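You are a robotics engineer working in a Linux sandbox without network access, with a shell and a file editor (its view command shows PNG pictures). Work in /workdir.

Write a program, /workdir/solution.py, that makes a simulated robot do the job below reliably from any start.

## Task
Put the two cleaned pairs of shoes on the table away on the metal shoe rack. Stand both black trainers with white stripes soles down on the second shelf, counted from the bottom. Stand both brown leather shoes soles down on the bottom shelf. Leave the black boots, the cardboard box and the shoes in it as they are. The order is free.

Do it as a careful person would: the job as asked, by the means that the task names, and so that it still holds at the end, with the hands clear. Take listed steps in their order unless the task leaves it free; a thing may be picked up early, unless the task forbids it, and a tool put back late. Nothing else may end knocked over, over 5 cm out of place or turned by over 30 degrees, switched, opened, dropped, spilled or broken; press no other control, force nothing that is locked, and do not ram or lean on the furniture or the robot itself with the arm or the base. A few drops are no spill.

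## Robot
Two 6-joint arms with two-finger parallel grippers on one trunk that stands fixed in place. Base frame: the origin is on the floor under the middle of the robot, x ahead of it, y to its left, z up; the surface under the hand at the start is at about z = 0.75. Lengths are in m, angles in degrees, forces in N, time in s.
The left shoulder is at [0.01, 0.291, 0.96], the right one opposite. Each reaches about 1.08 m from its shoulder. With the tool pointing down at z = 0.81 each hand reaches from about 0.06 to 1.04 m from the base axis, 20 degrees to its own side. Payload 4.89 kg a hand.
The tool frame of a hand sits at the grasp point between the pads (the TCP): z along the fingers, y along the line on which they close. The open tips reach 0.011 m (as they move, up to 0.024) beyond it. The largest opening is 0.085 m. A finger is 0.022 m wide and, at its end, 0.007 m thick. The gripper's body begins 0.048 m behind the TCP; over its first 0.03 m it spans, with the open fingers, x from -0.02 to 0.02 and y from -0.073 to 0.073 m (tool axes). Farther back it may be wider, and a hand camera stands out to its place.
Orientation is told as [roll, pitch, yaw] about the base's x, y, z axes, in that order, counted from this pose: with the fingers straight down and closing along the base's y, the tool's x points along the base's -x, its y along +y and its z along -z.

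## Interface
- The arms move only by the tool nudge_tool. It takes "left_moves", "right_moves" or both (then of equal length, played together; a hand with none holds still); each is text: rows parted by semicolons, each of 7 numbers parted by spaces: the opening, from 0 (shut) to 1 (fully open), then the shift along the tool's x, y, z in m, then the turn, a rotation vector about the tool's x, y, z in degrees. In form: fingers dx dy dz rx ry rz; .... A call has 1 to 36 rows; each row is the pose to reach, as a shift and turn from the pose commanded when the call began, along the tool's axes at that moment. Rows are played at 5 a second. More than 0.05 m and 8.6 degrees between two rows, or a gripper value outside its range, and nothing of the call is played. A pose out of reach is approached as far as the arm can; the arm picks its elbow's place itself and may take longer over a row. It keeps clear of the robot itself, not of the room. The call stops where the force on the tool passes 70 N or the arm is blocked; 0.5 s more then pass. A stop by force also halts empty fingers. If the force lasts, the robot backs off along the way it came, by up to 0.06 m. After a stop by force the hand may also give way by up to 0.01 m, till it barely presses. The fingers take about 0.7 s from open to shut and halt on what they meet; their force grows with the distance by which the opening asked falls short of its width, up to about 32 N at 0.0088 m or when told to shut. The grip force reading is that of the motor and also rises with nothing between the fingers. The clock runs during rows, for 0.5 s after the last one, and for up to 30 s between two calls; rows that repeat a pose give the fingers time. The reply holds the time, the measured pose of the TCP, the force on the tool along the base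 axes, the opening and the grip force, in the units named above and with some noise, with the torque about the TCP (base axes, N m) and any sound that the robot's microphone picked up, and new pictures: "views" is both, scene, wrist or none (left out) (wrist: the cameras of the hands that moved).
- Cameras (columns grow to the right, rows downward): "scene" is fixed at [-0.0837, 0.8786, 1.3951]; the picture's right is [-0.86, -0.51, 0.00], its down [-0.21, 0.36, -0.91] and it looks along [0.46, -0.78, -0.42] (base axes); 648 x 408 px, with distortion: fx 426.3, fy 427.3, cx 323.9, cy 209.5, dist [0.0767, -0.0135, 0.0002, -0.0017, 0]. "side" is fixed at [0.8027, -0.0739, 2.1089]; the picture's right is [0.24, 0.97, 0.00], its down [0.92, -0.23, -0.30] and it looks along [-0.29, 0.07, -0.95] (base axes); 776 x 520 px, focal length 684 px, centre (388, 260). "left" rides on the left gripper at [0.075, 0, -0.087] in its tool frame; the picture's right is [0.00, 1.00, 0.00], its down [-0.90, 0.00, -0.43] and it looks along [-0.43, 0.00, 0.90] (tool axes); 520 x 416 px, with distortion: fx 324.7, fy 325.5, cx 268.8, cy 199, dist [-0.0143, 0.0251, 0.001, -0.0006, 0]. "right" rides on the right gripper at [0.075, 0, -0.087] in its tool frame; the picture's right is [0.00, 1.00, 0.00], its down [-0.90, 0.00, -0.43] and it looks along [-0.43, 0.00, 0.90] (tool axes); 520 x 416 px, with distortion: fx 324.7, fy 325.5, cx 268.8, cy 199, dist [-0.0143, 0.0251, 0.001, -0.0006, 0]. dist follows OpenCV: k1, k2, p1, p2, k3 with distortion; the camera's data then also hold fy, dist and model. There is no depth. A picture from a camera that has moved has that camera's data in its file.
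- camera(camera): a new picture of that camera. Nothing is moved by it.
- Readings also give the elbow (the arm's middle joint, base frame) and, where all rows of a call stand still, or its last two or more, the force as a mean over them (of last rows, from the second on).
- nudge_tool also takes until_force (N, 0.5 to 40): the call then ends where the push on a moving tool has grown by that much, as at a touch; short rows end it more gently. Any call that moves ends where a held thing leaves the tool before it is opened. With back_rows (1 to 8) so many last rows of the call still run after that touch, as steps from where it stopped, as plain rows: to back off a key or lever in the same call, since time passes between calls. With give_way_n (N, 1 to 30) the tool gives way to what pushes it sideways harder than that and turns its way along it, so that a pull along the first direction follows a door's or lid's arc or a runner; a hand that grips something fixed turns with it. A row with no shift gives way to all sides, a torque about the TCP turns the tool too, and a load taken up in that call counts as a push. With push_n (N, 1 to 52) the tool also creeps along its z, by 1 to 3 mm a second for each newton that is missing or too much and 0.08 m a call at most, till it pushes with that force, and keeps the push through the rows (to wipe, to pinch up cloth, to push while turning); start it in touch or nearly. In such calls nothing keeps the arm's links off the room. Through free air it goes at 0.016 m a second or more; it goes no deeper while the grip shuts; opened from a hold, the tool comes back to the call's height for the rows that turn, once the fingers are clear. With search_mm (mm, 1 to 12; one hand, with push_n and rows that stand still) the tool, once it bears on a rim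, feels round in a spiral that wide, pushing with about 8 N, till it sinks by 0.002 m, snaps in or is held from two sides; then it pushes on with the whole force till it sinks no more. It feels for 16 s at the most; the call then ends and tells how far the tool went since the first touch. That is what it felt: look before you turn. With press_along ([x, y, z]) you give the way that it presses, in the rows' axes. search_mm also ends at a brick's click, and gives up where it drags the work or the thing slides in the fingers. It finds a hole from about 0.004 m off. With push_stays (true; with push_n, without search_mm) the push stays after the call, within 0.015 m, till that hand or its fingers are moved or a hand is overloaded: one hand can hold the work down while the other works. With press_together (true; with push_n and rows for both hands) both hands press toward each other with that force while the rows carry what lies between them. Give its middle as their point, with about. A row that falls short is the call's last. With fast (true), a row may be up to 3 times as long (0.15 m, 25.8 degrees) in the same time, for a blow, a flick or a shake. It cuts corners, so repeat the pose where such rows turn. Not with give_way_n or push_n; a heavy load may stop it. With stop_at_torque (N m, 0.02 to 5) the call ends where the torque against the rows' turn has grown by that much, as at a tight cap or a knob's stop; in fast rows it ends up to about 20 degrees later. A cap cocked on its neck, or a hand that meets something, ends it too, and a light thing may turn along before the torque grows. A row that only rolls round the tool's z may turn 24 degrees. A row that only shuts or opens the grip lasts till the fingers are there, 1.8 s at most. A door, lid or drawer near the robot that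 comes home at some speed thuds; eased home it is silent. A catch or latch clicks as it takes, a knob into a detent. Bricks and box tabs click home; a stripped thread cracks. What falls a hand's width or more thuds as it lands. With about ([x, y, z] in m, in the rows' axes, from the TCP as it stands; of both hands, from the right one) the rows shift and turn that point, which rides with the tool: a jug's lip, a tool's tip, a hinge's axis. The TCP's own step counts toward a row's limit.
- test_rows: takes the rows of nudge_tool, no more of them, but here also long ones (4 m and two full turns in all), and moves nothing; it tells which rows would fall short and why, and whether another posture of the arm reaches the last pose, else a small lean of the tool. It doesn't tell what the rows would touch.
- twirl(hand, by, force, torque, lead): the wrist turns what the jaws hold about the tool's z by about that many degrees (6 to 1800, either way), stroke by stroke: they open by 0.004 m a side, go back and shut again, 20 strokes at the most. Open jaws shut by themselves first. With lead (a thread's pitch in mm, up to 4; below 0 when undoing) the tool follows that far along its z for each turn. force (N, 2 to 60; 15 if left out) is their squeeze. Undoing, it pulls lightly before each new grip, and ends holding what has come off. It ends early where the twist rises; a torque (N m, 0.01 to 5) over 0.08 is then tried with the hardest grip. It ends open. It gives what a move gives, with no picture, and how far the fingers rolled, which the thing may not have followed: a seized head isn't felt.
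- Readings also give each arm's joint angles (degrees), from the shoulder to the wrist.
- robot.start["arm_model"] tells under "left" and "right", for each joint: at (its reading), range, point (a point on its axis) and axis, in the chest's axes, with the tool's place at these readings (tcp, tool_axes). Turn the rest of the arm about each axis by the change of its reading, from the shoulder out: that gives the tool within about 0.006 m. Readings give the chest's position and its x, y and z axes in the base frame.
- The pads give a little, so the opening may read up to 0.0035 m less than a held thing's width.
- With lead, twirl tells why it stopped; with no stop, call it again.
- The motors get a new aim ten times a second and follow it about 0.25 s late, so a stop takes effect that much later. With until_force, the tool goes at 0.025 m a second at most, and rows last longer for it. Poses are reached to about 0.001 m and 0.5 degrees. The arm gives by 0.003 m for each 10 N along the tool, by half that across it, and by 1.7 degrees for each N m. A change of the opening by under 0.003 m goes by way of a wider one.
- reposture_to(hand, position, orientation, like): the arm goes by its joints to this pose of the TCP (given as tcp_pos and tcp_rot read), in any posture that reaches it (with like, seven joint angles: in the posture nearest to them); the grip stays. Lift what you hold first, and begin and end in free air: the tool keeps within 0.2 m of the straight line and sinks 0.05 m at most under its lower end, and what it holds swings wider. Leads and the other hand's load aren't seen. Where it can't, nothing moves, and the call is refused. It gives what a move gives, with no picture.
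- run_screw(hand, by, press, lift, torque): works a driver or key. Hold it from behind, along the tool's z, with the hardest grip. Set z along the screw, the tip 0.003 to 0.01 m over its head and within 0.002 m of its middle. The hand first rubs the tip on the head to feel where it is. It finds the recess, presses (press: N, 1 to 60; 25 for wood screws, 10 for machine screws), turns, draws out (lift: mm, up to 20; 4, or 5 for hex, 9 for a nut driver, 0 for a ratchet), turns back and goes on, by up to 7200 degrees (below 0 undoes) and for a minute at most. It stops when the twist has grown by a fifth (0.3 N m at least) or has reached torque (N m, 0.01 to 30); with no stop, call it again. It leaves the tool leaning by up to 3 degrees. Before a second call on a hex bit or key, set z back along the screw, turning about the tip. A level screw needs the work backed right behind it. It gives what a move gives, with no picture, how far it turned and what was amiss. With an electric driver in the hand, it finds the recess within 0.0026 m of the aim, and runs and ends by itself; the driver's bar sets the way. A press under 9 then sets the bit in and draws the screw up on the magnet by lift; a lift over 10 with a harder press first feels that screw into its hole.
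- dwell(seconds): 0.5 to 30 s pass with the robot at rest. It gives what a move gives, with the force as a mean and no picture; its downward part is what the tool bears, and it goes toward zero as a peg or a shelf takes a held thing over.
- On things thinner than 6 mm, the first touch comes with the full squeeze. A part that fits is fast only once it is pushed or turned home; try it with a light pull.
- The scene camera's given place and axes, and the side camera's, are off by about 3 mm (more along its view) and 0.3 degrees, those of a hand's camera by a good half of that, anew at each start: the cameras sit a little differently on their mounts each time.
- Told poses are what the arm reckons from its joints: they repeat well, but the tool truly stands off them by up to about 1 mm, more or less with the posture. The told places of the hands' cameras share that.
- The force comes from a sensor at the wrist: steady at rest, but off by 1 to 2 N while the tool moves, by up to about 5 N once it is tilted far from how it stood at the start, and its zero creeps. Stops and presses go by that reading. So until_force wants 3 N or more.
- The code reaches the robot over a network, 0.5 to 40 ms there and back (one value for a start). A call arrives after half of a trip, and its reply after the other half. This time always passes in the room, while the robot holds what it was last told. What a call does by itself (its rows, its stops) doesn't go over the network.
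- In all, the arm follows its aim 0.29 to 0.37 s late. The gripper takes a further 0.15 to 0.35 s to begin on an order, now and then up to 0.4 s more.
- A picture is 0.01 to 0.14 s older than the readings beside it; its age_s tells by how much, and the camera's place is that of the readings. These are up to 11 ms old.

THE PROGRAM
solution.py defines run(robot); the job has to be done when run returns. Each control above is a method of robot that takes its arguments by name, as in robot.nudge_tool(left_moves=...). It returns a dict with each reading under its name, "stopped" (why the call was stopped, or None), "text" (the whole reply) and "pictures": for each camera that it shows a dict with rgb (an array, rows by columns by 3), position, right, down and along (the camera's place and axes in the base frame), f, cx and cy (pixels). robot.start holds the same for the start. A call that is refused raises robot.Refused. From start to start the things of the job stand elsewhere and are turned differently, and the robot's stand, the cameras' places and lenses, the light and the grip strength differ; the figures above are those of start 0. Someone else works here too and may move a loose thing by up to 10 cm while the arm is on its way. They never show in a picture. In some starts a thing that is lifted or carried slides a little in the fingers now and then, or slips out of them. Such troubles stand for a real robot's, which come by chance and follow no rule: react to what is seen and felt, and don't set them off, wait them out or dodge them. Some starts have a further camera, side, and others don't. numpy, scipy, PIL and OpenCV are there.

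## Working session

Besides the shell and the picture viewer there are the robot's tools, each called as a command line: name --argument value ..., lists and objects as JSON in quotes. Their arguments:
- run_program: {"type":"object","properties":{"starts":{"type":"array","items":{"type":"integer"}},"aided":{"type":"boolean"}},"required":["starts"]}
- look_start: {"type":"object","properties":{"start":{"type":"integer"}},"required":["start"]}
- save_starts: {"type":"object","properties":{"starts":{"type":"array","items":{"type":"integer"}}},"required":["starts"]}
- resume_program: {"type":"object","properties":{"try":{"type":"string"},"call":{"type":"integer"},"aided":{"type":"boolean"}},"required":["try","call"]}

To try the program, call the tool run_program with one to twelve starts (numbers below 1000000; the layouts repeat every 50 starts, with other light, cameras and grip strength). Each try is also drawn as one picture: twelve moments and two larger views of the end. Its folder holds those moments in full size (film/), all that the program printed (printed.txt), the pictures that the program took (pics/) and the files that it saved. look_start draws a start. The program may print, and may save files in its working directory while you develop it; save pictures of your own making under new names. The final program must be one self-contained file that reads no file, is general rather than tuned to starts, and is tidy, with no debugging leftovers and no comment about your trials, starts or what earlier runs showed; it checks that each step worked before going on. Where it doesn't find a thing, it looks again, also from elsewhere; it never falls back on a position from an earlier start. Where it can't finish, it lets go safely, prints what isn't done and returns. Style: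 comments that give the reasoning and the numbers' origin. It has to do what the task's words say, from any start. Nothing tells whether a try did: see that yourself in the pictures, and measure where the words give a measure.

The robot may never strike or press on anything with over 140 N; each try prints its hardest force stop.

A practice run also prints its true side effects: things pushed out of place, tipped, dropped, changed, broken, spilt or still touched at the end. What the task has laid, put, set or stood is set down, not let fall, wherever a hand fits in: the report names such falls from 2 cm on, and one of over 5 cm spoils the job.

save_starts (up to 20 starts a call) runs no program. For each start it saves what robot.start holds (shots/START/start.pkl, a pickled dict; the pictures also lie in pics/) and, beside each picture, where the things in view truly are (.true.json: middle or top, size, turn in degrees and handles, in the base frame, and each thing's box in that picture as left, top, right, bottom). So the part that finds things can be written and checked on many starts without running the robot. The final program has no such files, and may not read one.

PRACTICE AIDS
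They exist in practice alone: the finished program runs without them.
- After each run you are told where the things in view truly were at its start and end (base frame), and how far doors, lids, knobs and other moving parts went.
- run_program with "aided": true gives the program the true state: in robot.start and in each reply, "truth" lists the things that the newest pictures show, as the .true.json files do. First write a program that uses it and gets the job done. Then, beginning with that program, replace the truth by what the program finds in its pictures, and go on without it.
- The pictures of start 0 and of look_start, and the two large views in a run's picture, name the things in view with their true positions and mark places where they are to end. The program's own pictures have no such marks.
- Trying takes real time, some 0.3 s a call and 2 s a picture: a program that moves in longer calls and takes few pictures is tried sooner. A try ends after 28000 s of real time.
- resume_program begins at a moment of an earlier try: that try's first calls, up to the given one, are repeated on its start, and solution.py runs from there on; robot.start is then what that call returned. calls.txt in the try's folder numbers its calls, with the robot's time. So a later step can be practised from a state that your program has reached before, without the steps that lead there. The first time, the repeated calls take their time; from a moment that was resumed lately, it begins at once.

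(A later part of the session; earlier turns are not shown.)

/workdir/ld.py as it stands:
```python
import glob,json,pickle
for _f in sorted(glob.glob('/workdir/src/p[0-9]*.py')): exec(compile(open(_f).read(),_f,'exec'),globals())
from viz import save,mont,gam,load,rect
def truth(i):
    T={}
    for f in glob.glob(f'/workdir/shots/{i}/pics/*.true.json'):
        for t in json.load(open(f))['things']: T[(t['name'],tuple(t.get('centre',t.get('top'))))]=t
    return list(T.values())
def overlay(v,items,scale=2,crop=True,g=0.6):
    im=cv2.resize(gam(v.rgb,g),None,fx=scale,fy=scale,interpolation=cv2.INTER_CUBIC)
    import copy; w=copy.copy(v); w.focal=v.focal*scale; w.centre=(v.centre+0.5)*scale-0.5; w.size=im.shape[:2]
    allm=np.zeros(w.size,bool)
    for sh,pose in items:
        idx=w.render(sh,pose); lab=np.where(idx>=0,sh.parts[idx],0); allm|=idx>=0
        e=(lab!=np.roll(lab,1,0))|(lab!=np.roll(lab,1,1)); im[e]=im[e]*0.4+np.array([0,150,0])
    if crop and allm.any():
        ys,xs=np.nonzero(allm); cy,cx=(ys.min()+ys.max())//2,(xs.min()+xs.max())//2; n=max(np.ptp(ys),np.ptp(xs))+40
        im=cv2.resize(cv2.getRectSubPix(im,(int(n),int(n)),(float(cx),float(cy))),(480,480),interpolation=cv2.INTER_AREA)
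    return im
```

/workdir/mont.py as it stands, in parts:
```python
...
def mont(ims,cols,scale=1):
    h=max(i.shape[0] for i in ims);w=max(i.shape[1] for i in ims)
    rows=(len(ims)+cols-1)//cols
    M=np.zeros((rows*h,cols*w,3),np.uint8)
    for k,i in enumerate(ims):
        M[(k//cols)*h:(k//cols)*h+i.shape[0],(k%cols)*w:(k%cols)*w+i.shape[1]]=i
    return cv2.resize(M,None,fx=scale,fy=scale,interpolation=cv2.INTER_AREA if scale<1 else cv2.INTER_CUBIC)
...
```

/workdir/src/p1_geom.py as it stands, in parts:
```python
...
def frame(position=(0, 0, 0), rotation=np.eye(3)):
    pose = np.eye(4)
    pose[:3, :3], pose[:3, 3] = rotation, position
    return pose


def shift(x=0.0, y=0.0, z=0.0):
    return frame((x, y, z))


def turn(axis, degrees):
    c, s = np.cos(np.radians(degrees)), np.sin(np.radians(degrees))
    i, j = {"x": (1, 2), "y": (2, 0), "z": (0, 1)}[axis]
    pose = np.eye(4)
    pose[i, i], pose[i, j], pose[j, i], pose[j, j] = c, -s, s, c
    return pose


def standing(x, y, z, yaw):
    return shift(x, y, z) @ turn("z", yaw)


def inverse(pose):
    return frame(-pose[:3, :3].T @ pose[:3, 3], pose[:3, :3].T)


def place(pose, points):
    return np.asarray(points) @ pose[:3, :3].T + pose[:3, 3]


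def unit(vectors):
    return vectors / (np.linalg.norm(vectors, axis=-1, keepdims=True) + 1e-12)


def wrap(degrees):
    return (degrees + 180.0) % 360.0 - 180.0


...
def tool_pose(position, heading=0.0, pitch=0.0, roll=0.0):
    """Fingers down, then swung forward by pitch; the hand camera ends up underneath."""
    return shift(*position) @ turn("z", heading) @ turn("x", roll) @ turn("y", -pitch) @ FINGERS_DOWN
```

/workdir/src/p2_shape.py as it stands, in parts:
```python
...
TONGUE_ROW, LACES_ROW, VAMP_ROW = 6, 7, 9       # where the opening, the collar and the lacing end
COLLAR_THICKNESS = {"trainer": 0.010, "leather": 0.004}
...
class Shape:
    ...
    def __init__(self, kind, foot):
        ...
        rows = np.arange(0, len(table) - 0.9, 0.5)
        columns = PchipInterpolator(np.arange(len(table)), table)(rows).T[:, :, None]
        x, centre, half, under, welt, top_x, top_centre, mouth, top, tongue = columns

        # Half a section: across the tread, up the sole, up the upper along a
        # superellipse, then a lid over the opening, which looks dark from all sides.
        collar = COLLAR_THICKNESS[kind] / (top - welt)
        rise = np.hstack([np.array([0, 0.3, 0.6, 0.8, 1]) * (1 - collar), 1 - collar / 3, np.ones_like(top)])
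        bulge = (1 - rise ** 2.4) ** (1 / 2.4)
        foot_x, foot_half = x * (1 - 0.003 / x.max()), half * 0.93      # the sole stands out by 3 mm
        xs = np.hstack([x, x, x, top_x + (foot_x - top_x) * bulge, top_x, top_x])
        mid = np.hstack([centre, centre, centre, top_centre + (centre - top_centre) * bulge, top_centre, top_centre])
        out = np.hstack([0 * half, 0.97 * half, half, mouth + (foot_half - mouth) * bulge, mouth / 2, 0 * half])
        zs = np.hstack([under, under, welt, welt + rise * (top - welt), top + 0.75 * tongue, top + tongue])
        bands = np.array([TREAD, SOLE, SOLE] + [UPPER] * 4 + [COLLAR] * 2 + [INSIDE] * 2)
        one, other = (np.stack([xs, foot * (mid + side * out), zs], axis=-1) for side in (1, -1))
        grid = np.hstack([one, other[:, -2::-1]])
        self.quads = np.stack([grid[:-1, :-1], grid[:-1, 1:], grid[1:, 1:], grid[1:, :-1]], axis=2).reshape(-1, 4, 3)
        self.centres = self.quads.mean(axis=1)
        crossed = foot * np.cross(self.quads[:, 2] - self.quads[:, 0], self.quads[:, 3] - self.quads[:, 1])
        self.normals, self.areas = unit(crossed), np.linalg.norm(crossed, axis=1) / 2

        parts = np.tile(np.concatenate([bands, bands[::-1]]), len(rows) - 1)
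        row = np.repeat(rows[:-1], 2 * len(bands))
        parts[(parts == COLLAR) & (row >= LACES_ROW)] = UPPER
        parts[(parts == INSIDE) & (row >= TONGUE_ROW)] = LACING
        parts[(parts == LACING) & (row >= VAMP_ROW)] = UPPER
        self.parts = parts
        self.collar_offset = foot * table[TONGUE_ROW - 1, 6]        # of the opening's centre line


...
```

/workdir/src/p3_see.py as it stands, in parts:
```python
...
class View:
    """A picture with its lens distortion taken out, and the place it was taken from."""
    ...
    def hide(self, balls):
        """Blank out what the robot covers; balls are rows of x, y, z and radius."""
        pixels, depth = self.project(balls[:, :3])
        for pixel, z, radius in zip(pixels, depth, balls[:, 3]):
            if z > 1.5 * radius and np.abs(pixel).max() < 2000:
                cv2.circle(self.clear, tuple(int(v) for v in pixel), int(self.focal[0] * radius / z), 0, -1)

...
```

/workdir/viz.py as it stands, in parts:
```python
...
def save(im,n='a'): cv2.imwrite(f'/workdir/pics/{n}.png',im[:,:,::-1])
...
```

View /workdir/pics/a.png

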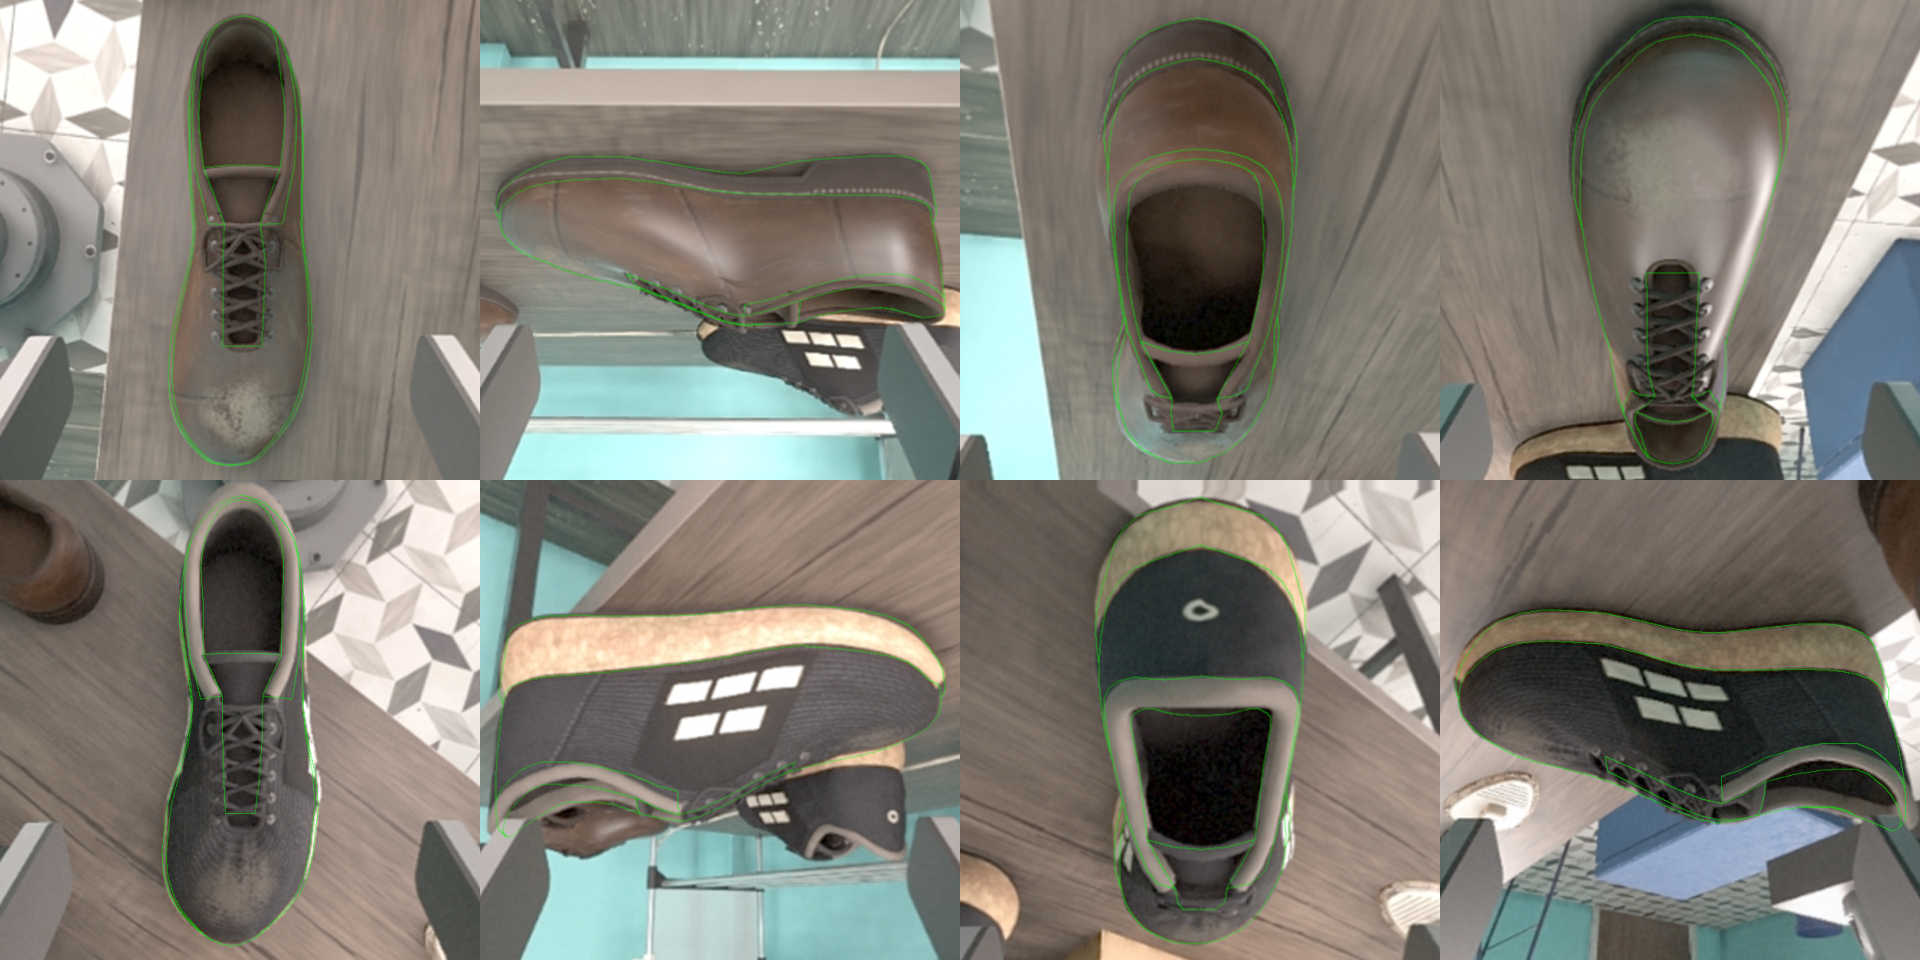

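```bash
cd /workdir; cp p2_fitted.py src/p2_shape.py; python3 - <<'E'
s=open('/workdir/src/p2_shape.py').read()
s=s.replace("""        bulge = (1 - rise ** 2.4) ** (1 / 2.4)
        foot_x, foot_half = x * (1 - 0.003 / x.max()), half * 0.93      # the sole stands out by 3 mm
""","""        foot_x, foot_half = x * (1 - 0.003 / x.max()), half * 0.93      # the sole stands out by 3 mm
        padding = COLLAR_THICKNESS[kind] / np.hypot(foot_x - top_x, foot_half - mouth) * (rows[:, None] < LACES_ROW)
        bulge = np.maximum(np.abs(1 - rise ** 2.4) ** (1 / 2.4), np.minimum(padding, 1) * (rise < 1))
""")
s=s.replace("""        self.collar_offset = foot * table[TONGUE_ROW - 1, 6]        # of the opening's centre line
""","""        self.hull = grid[[0, 4, 8, 11, 14, 16, 18, 20, 22, 24, 28]][:, [1, 5, 9, 13, 17, 21]].reshape(-1, 3)
        # Three boxes (lower and upper corner) that hold it: heel and collar, instep, toe.
        points = grid.reshape(-1, 3)
        pieces = [points[(points[:, 0] >= a) & (points[:, 0] <= b)] for a, b in ((-1, 0.01), (0, 0.065), (0.055, 1))]
        self.boxes = np.array([[piece.min(axis=0), piece.max(axis=0)] for piece in pieces])
""")
open('/workdir/src/p2_shape.py','w').write(s)
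E
python3 shapefit.py | grep -v '^[0-8] ' | head -3; cp p2_fitted.py src/p2_shape.py
cat > src/p5_room.py <<'E'
# --------------------------------------------------------------------------
# The arms as balls, the room as boxes, and routes between them
# --------------------------------------------------------------------------

# From robot.start["arm_model"], for the right arm; the left one is its mirror image.
SHOULDER = np.array([0.06, -0.42, 0.96])
UPPER_ARM, FOREARM, WRIST_OFFSET, WRIST_LINK, WRIST_TO_TCP = 0.425, 0.392, 0.134, 0.1, 0.242
# The joints' ranges, narrowed by some degrees and kept away from a stretched elbow or wrist.
JOINT_RANGE = np.array([[-120, 120], [-80, 100], [15, 158], [-55, 262], [22, 158], [-171, 171]])
CAMERA = np.array([0.075, 0, -0.087])           # in the tool frame, as given
CAMERA_AXIS = np.array([-0.43, 0, 0.903])
FULL_OPENING = 0.085
ARM_MARGIN, HAND_MARGIN = 0.015, 0.006


def hand_balls(opening):
    """The gripper in its tool frame (x, y, z, radius), traced from a picture taken by the other hand."""
    half = opening * FULL_OPENING / 2
    side = [(0, half + 0.007, z, 0.012) for z in (0.011, -0.002, -0.015)]
    side += [(0, half + 0.016, -0.034, 0.02), (0, 0.04 + half / 2, -0.065, 0.021), (0, 0.018, -0.095, 0.028)]
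    middle = [(0, 0, -0.068, 0.022), (0, 0, -0.125, 0.04), (0, 0, -0.165, 0.04),
              (-0.043, 0, -0.092, 0.017), (-0.043, 0, -0.113, 0.017),       # the box on its back
              (0.082, 0, -0.098, 0.022), (0.05, 0, -0.115, 0.012)]          # the camera and its stalk
    return np.vstack([side, np.array(side) * (1, -1, 1, 1), middle])


def carried(poses, balls):
    """Balls given in the tool frame, for each of the tool's poses."""
    centres = np.einsum("nij,kj->nki", poses[:, :3, :3], balls[:, :3]) + poses[:, None, :3, 3]
    return np.concatenate([centres, np.broadcast_to(balls[:, 3:], centres.shape[:2] + (1,))], axis=2)


def posture(hand, poses):
    """Joint angles (NaN if out of reach) and the arm's balls, in the elbow-up posture that it starts in."""
    mirror = np.array([1, -1 if hand == "left" else 1, 1])
    across, along = poses[:, :3, 0] * mirror, poses[:, :3, 2] * mirror
    wrist = poses[:, :3, 3] * mirror - WRIST_TO_TCP * along - SHOULDER
    up = np.array([0, 0, 1.0])
    with np.errstate(invalid="ignore"):
        pan = np.arctan2(wrist[:, 1], wrist[:, 0]) - np.arcsin(WRIST_OFFSET / np.hypot(wrist[:, 0], wrist[:, 1]))
        ahead = np.column_stack([np.cos(pan), np.sin(pan), 0 * pan])
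        inward = np.cross(up, ahead)
        link = unit(np.cross(along, inward))
        bend = wrist - WRIST_LINK * link
        out, height = np.sum(bend * ahead, axis=1), bend[:, 2]
        elbow = np.arccos((out ** 2 + height ** 2 - UPPER_ARM ** 2 - FOREARM ** 2) / (2 * UPPER_ARM * FOREARM))
        lift = np.arctan2(out, height) - np.arctan2(FOREARM * np.sin(elbow), UPPER_ARM + FOREARM * np.cos(elbow))
        joints = np.degrees(np.column_stack([
            pan, lift, elbow, lift + elbow + np.arctan2(link[:, 2], np.sum(link * ahead, axis=1)),
            np.arccos(np.sum(along * inward, axis=1)),
            np.arctan2(np.sum(np.cross(across, link) * along, axis=1), -np.sum(link * across, axis=1))]))
    knee = UPPER_ARM * (np.sin(lift)[:, None] * ahead + np.cos(lift)[:, None] * up)
    base = 0 * wrist
    tubes = [(base - 0.08 * up, base + 0.07 * inward, 0.07, 2),                     # from, to, radius, balls
             (base + 0.138 * inward, knee + 0.138 * inward, 0.06, 7),
             (knee + 0.07 * inward, knee, 0.06, 2),
             (knee, bend - WRIST_OFFSET * inward, 0.045, 8),
             (bend - 0.15 * inward, bend, 0.043, 4),
             (bend - 0.02 * link, wrist, 0.043, 3),
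             (wrist - 0.02 * along, wrist + 0.04 * along, 0.043, 2)]
    balls = [np.column_stack([(a + (b - a) * t + SHOULDER) * mirror, np.full(len(a), radius)])
             for a, b, radius, count in tubes for t in np.linspace(0, 1, count)]
    return joints, np.stack(balls, axis=1)


INNER_ARM = 16      # so many of the arm's balls lie far enough from the hand to be hit by it


def boxes(*rows):
    """Rows of x, y and z ranges as lower and upper corners."""
    return np.array(rows, float).reshape(-1, 3, 2).transpose(0, 2, 1)


# The rack's frame lies on the floor under the middle of its shelves, x into the rack.
# All sizes were measured in pictures.
SHELF_TOPS = TABLE + 0.121 + 0.175 * np.arange(4)
SHELF_OF = {"leather": SHELF_TOPS[0], "trainer": SHELF_TOPS[1]}
RODS, ROD_RADIUS = np.array([-0.12, -0.04, 0.04, 0.12]), 0.006
POST_X, POST_Y = 0.135, 0.325
SHELF_FRONT, SHELF_HALF_WIDTH = -0.15, 0.305
TABLE_X, TABLE_Y = (-0.557, 0.16), (-0.34, 0.875)
FURNITURE = boxes(
    (*TABLE_X, *TABLE_Y, 0, TABLE),
    (-2, 2, -1, -0.6, 0, 3), (0.16, 1, -2, 2, 0, 3),                                # the walls
    *[(-0.126, 0.126, -0.32, 0.32, top - 2 * ROD_RADIUS, top) for top in SHELF_TOPS],
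    (-0.147, 0.147, 0.305, 0.342, TABLE, 1.55), (-0.147, 0.147, -0.342, -0.305, TABLE, 1.55),
    (-0.2, 0.16, -0.6, -0.34, 0.95, 1.2),                                           # a charger's lead
    (-0.16, 0.15, -0.3, -0.05, SHELF_TOPS[2], SHELF_TOPS[3]),                       # the boots
    (-0.25, 0.16, 0.375, 0.75, TABLE, 1.045), (-0.25, 0.16, 0.34, 0.38, 0.85, 1.045),       # the box
    (-0.315, -0.25, 0.43, 0.73, 0.86, 0.96), (-0.285, -0.25, 0.39, 0.73, 0.96, 1.045),      # its front flap
    (-0.5, -0.4, 0.52, 0.86, TABLE, 0.83))                                          # the brushes
STAND = boxes((-0.12, 0.17, -0.56, 0.56, 0, 0.79), (-0.13, -0.05, -0.04, 0.04, 0.8, 1.7),
              (-0.15, 0.05, -0.1, 0.1, 1.55, 1.85))


def box_distance(balls, pose, corners):
    """Least room between each pose's balls and some boxes that are given in a frame."""
    local = place(inverse(pose), balls[..., :3])[..., None, :]
    beyond = np.maximum(corners[:, 0] - local, local - corners[:, 1])
    distance = np.linalg.norm(np.maximum(beyond, 0), axis=-1) + np.minimum(beyond.max(axis=-1), 0)
    return (distance.min(axis=-1) - balls[..., 3]).min(axis=-1)


def ball_distance(a, b):
    apart = np.linalg.norm(a[:, :, None, :3] - b[:, None, :, :3], axis=-1)
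    return (apart - a[:, :, None, 3] - b[:, None, :, 3]).min(axis=(1, 2))


def load_balls(shape, in_tool, swing=0.09):
    """A held shoe in the tool frame; it may hang askew by 5 degrees (0.09 rad) about the fingers."""
    points = place(in_tool, shape.hull)
    return np.column_stack([points, 0.004 + swing * np.linalg.norm(points, axis=1)])


def heading_of(pose):
    return np.degrees(np.arctan2(-pose[0, 1], pose[1, 1]))


def blend(a, b, shares, pivot, spin=None):
    """Poses from a to b. The pivot goes straight and the turn about the vertical is kept
    apart from the tilt, so a level shoe stays level; spin tells which way round."""
    if spin is None:
        spin = wrap(heading_of(b) - heading_of(a))
    shares = np.asarray(shares)[:, None]
    rest = Rotation.from_matrix((turn("z", -spin) @ b)[:3, :3] @ a[:3, :3].T).as_rotvec()
    rotations = (Rotation.from_rotvec(shares * (0, 0, np.radians(spin))) * Rotation.from_rotvec(shares * rest))
    poses = np.tile(np.eye(4), (len(shares), 1, 1))
    poses[:, :3, :3] = rotations.as_matrix() @ a[:3, :3]
    poses[:, :3, 3] = place(a, pivot) * (1 - shares) + place(b, pivot) * shares - poses[:, :3, :3] @ pivot
    return poses


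@dataclass
class Leg:
    """One straight piece of a route."""
    start: np.ndarray
    end: np.ndarray
    pivot: tuple = (0.0, 0.0, 0.0)
    spin: float = None

    def at(self, shares):
        return blend(self.start, self.end, shares, np.array(self.pivot), self.spin)

    def extent(self):
        """Length of the TCP's way, and the angle turned."""
        poses = self.at(np.linspace(0, 1, 7))
        return np.sum([gap(a, b) for a, b in zip(poses, poses[1:])], axis=0)

    def poses(self, step=0.025, angle=6.0):
        length, turned = self.extent()
        return self.at(np.linspace(0, 1, int(max(length / step, turned / angle)) + 2))


@dataclass
class Space:
    """What one arm has to keep clear of."""
    hand: str
    rack: np.ndarray
    shoes: list
    other_arm: np.ndarray
    opening: float

    def things_distance(self, balls):
        room = np.minimum(box_distance(balls, self.rack, FURNITURE), box_distance(balls, np.eye(4), STAND))
        for shoe in self.shoes:
            room = np.minimum(room, box_distance(balls, shoe.pose, shoe.shape.boxes))
        return room

    def room(self, poses, load=None):
        """Least room beyond the margins over a run of poses; below zero they won't do."""
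        poses = np.reshape(poses, (-1, 4, 4))
        joints, arm = posture(self.hand, poses)
        within = np.all((joints > JOINT_RANGE[:, 0]) & (joints < JOINT_RANGE[:, 1]))
        if not within or np.abs(np.diff(joints, axis=0)).max(initial=0) > 25:
            return -1.0
        held = hand_balls(self.opening) + (0, 0, 0, HAND_MARGIN)
        held = carried(poses, held if load is None else np.vstack([held, load]))
        moving = np.concatenate([arm[:, 3:] + (0, 0, 0, ARM_MARGIN), held], axis=1)
        # The robot keeps clear of itself and would stop short, so its own parts get a wider berth.
        return min(self.things_distance(moving).min(), ball_distance(held, arm[:, :INNER_ARM]).min() - 0.015,
                   ball_distance(moving, self.other_arm[None]).min() - 0.025)

    def route(self, start, goal, load=None, tries=60):
        """Legs from start to goal, or None. Straight if it can be, else up and over, else by random detours."""
        pivot = np.array([0, 0, -0.12]) if load is None else load[:, :3].mean(axis=0)
        at_start, at_goal = self.room(start, load), self.room(goal, load)
        if at_goal < 0:
            return None
        short = wrap(heading_of(goal) - heading_of(start))
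        spins = [short, short - np.copysign(360, short)] if abs(short) > 50 else [short]
        random = np.random.default_rng(0)
        best, best_cost = None, np.inf
        for attempt in range(tries):
            spin = spins[attempt % len(spins)]
            stage = attempt // len(spins)
            stops = [(start, 0.0), (goal, 1.0)]
            if stage > 0:
                rise = 0.04 * (stage - 1) if stage < 6 else random.uniform(0, 0.25)
                level = max(start[2, 3], goal[2, 3]) + rise
                stops[1:1] = [(shift(z=level - start[2, 3]) @ start, 0.0), (shift(z=level - goal[2, 3]) @ goal, 1.0)]
            if stage >= 6:
                share = random.choice([0, 0.5, 1])
                middle = blend(stops[1][0], stops[2][0], [share], pivot, spin)[0]
                where = start[:3, 3] + (goal[:3, 3] - start[:3, 3]) * random.uniform(0, 1) - middle[:3, 3]
                aside = shift(where[0] + random.uniform(-0.2, 0.1), where[1] + random.uniform(-0.2, 0.2))
                stops[2:2] = [(aside @ middle, share)]
                stops = [stop for i, stop in enumerate(stops) if i not in (1, 3) or random.random() < 0.6]
            legs = [Leg(a, b, pivot, spin * (v - u)) for (a, u), (b, v) in zip(stops, stops[1:])
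                    if u != v or gap(a, b)[0] > 0.001]
            cost = sum(leg.extent() @ (1, 0.001) + 0.03 for leg in legs)
            for i, leg in enumerate(legs):
                if cost >= best_cost:
                    break
                poses = leg.poses()
                room = self.room(poses, load)
                if room < (min(0, max(at_start, -0.1) - 0.002) if i == 0 else 0):
                    cost = np.inf
                # A little detour for more room is worth it, and so is keeping a shoe over the table.
                cost += 10 * max(0, min(0.025, at_start, at_goal) - room)
                if load is not None:
                    middles = place(inverse(self.rack), poses[:, :3, :3] @ pivot + poses[:, :3, 3])
                    cost += 5 * max(0, TABLE_X[0] + 0.06 - middles[:, 0].min())
            if cost < best_cost:
                best, best_cost = legs, cost
            if best is not None and (stage >= 16 or best_cost < 1.1 * Leg(start, goal).extent() @ (1, 0.001) + 0.1):
                break
        return best


E
cat > src/p6_drive.py <<'E'
# --------------------------------------------------------------------------
# Driving the robot
# --------------------------------------------------------------------------

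class Setback(Exception):
    """A step didn't work; the job takes a new look and plans again."""


class Arms:
    """Moves given as poses in the base frame, and the newest readings."""

    def __init__(self, robot):
        self.robot = robot
        self.readings = robot.start
        self.opening = {hand: 1.0 for hand in HANDS}

    def pose(self, hand):
        rotation = Rotation.from_euler("xyz", self.readings[f"{hand}_tcp_rot"], degrees=True).as_matrix()
        return frame(self.readings[f"{hand}_tcp_pos"], rotation) @ FINGERS_DOWN

    def width(self, hand):
        return self.readings[f"{hand}_opening"]

    def balls(self, hand):
        pose = self.pose(hand)[None]
        gripper = carried(pose, hand_balls(self.width(hand) / FULL_OPENING))
        return np.vstack([np.nan_to_num(posture(hand, pose)[1][0]), gripper[0]])

    def wrench(self, hand):
        """Force and torque on the tool at rest."""
        self.readings = self.robot.dwell(seconds=0.6)
        return np.array(self.readings[f"{hand}_contact_force"]), np.array(self.readings[f"{hand}_moment"])

    def view(self, camera):
        view = View(self.robot.camera(camera=camera)["pictures"][camera])
        for hand in HANDS:
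            view.hide(self.balls(hand))
        return view

    def play(self, hand, poses, **options):
        """One call through these poses; tells why it stopped early, if it did."""
        here = inverse(self.pose(hand))
        rows = []
        for pose in poses:
            step = here @ pose
            numbers = (self.opening[hand], *step[:3, 3], *Rotation.from_matrix(step[:3, :3]).as_rotvec(degrees=True))
            rows.append(" ".join(f"{number:.5f}" for number in numbers))
        self.readings = self.robot.nudge_tool(**{f"{hand}_moves": "; ".join(rows)}, **options)
        return self.readings["stopped"]

    def set_fingers(self, hand, opening):
        self.opening[hand] = opening
        self.play(hand, [self.pose(hand)])

    def follow(self, hand, legs, step=0.04, angle=7.0):
        """Run legs through free air, easing in and out of each so that no corner is cut and no load jerked."""
        for leg in legs:
            leg = Leg(self.pose(hand), leg.end, leg.pivot, leg.spin)
            if leg.spin is not None:
                leg.spin += wrap(heading_of(leg.end) - heading_of(leg.start) - leg.spin)
            length, turned = leg.extent()
            rows = int(1.6 * max(length / step, turned / angle)) + 2    # easing makes the middle 1.57 times as fast
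            calls = -(-rows // 36)
            rows = -(-rows // calls)
            eased = (1 - np.cos(np.pi * np.arange(1, rows + 1) / rows)) / 2
            for call in range(calls):
                stopped = self.play(hand, leg.at((call + eased) / calls))
                if stopped:
                    raise Setback(f"the {hand} arm was stopped: {stopped}")
            distance, twist = gap(self.pose(hand), leg.end)
            if distance > 0.012 or twist > 4:
                raise Setback(f"the {hand} hand fell short by {distance:.3f} m and {twist:.0f} degrees")

    def move(self, hand, goal, step=0.04):
        self.follow(hand, [Leg(self.pose(hand), goal)], step)

    def feel(self, hand, goal, force, step=0.004):
        """Go slowly toward the goal until something pushes back; tells how far from it the hand ends."""
        start = self.pose(hand)
        length, turned = gap(start, goal)
        rows = int(np.clip(max(length / step, turned / 2), 2, 36))
        self.play(hand, Leg(start, goal).at(np.arange(1, rows + 1) / rows), until_force=force)
        return gap(self.pose(hand), goal)[0]


E
cat > src/dev_log.py <<'E'
import pickle, time, os
LOG=[]
_view=Arms.view
TAG=['']
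def _logged(self,camera):
    r=self.robot.camera(camera=camera)
    LOG.append(dict(tag=TAG[0],cam=camera,pic=r['pictures'][camera],truth=r.get('truth'),read={k:v for k,v in self.readings.items() if k not in('pictures','truth','arm_model')}))
    view=View(r['pictures'][camera])
    for hand in HANDS: view.hide(self.balls(hand))
    view.truth=r.get('truth')
    return view
Arms.view=_logged
def dump():
    for l in LOG:
        if 'rgb' in l['pic']: l['pic']=dict(l['pic']); l['pic']['png']=cv2.imencode('.png',l['pic'].pop('rgb'))[1]
    pickle.dump(LOG,open('log.pkl','wb'))
E
cat >> ld.py <<'E'
def load(r):
    L=pickle.load(open(glob.glob(f'/workdir/runs/{r}*/log.pkl')[0],'rb'))
    for l in L:
        if 'png' in l['pic']: l['pic']['rgb']=cv2.imdecode(l['pic'].pop('png'),1)
    return L
def mkview(l):
    class R: start=l['read']
    a=Arms(R); v=View(l['pic'])
    for h in HANDS: v.hide(a.balls(h))
    return v
KIND={'black trainer':'trainer','leather shoe':'leather'}
E
cat > t.py <<'E'
from ld import *
import time
L=load('005')
for l in L[3:6]:
    class R: start=l['read']
    a=Arms(R); print(posture('left',a.pose('left')[None])[0].round(1),l['read']['left_joint angles'])
ims=[]
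for i in (2,25,30,23):
    v=mkview(L[i]); im=v.rgb.copy(); im[v.clear==0]=im[v.clear==0]//2+np.array([80,0,0],np.uint8); ims.append(im[:416,-520:])
save(mont(ims,4,0.8))
rack=standing(0.798,-0.027,0,0)
s=pickle.load(open('shots/0/start.pkl','rb'))
class R: start=s
a=Arms(R)
for h,sg in (('left',1),('right',-1)):
    sp=Space(h,rack,[],a.balls(OTHER[h]),1.0)
    for pos,hd,pt in (((0.38,0.2*sg,1.2),0,35),((0.36,0.2*sg,1.25),0,-12),((0.33,0.42*sg,1.25),0,0),((0.4,0.2*sg,1.15),-10*sg,45)):
        g=tool_pose(pos,hd,pt); t=time.time(); r=sp.route(a.pose(h),g); print(h,pos,pt,round(sp.room(g),3),r and len(r),round(time.time()-t,2),posture(h,g[None])[0].round())
E
python3 t.py
```

```text
9 0.598 [ 0.2  0.5 -0.1] [ 0.09 -0.1  -0.04]

        -132   1   0   1  25  -128   2   0  81   0
[[ 42.9   5.3 138.7 153.6 134.4  76.9]] [42.9, 5.3, 0.0, 138.7, 153.5, 134.4, 76.9]
[[ 25.2  13.3 105.6 111.6 114.3 106.6]] [25.2, 13.3, 0.0, 105.6, 111.6, 114.2, 106.6]
[[ 17.7  35.8  67.8  78.1 105.9 149.3]] [17.7, 35.9, 0.0, 67.7, 78.1, 105.9, 149.3]
left (0.38, 0.2, 1.2) 35 0.147 1 0.01 [[ 22. -32. 118. 120. 103.  19.]]
left (0.36, 0.2, 1.25) -12 0.127 1 0.0 [[ 13. -10.  81.  59.  87.  13.]]
left (0.33, 0.42, 1.25) 0 0.076 1 0.01 [[-30. -31.  96.  65.  90. -30.]]
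left (0.4, 0.2, 1.15) 45 0.153 1 0.01 [[ 16. -34. 133. 144.  95.   5.]]
right (0.38, -0.2, 1.2) 35 0.046 1 0.01 [[ 22. -32. 118. 120. 103.  19.]]
right (0.36, -0.2, 1.25) -12 0.114 1 0.01 [[ 13. -10.  81.  59.  87.  13.]]
right (0.33, -0.42, 1.25) 0 0.068 1 0.01 [[-30. -31.  96.  65.  90. -30.]]
right (0.4, -0.2, 1.15) 45 0.064 1 0.01 [[ 16. -34. 133. 144.  95.   5.]]
```

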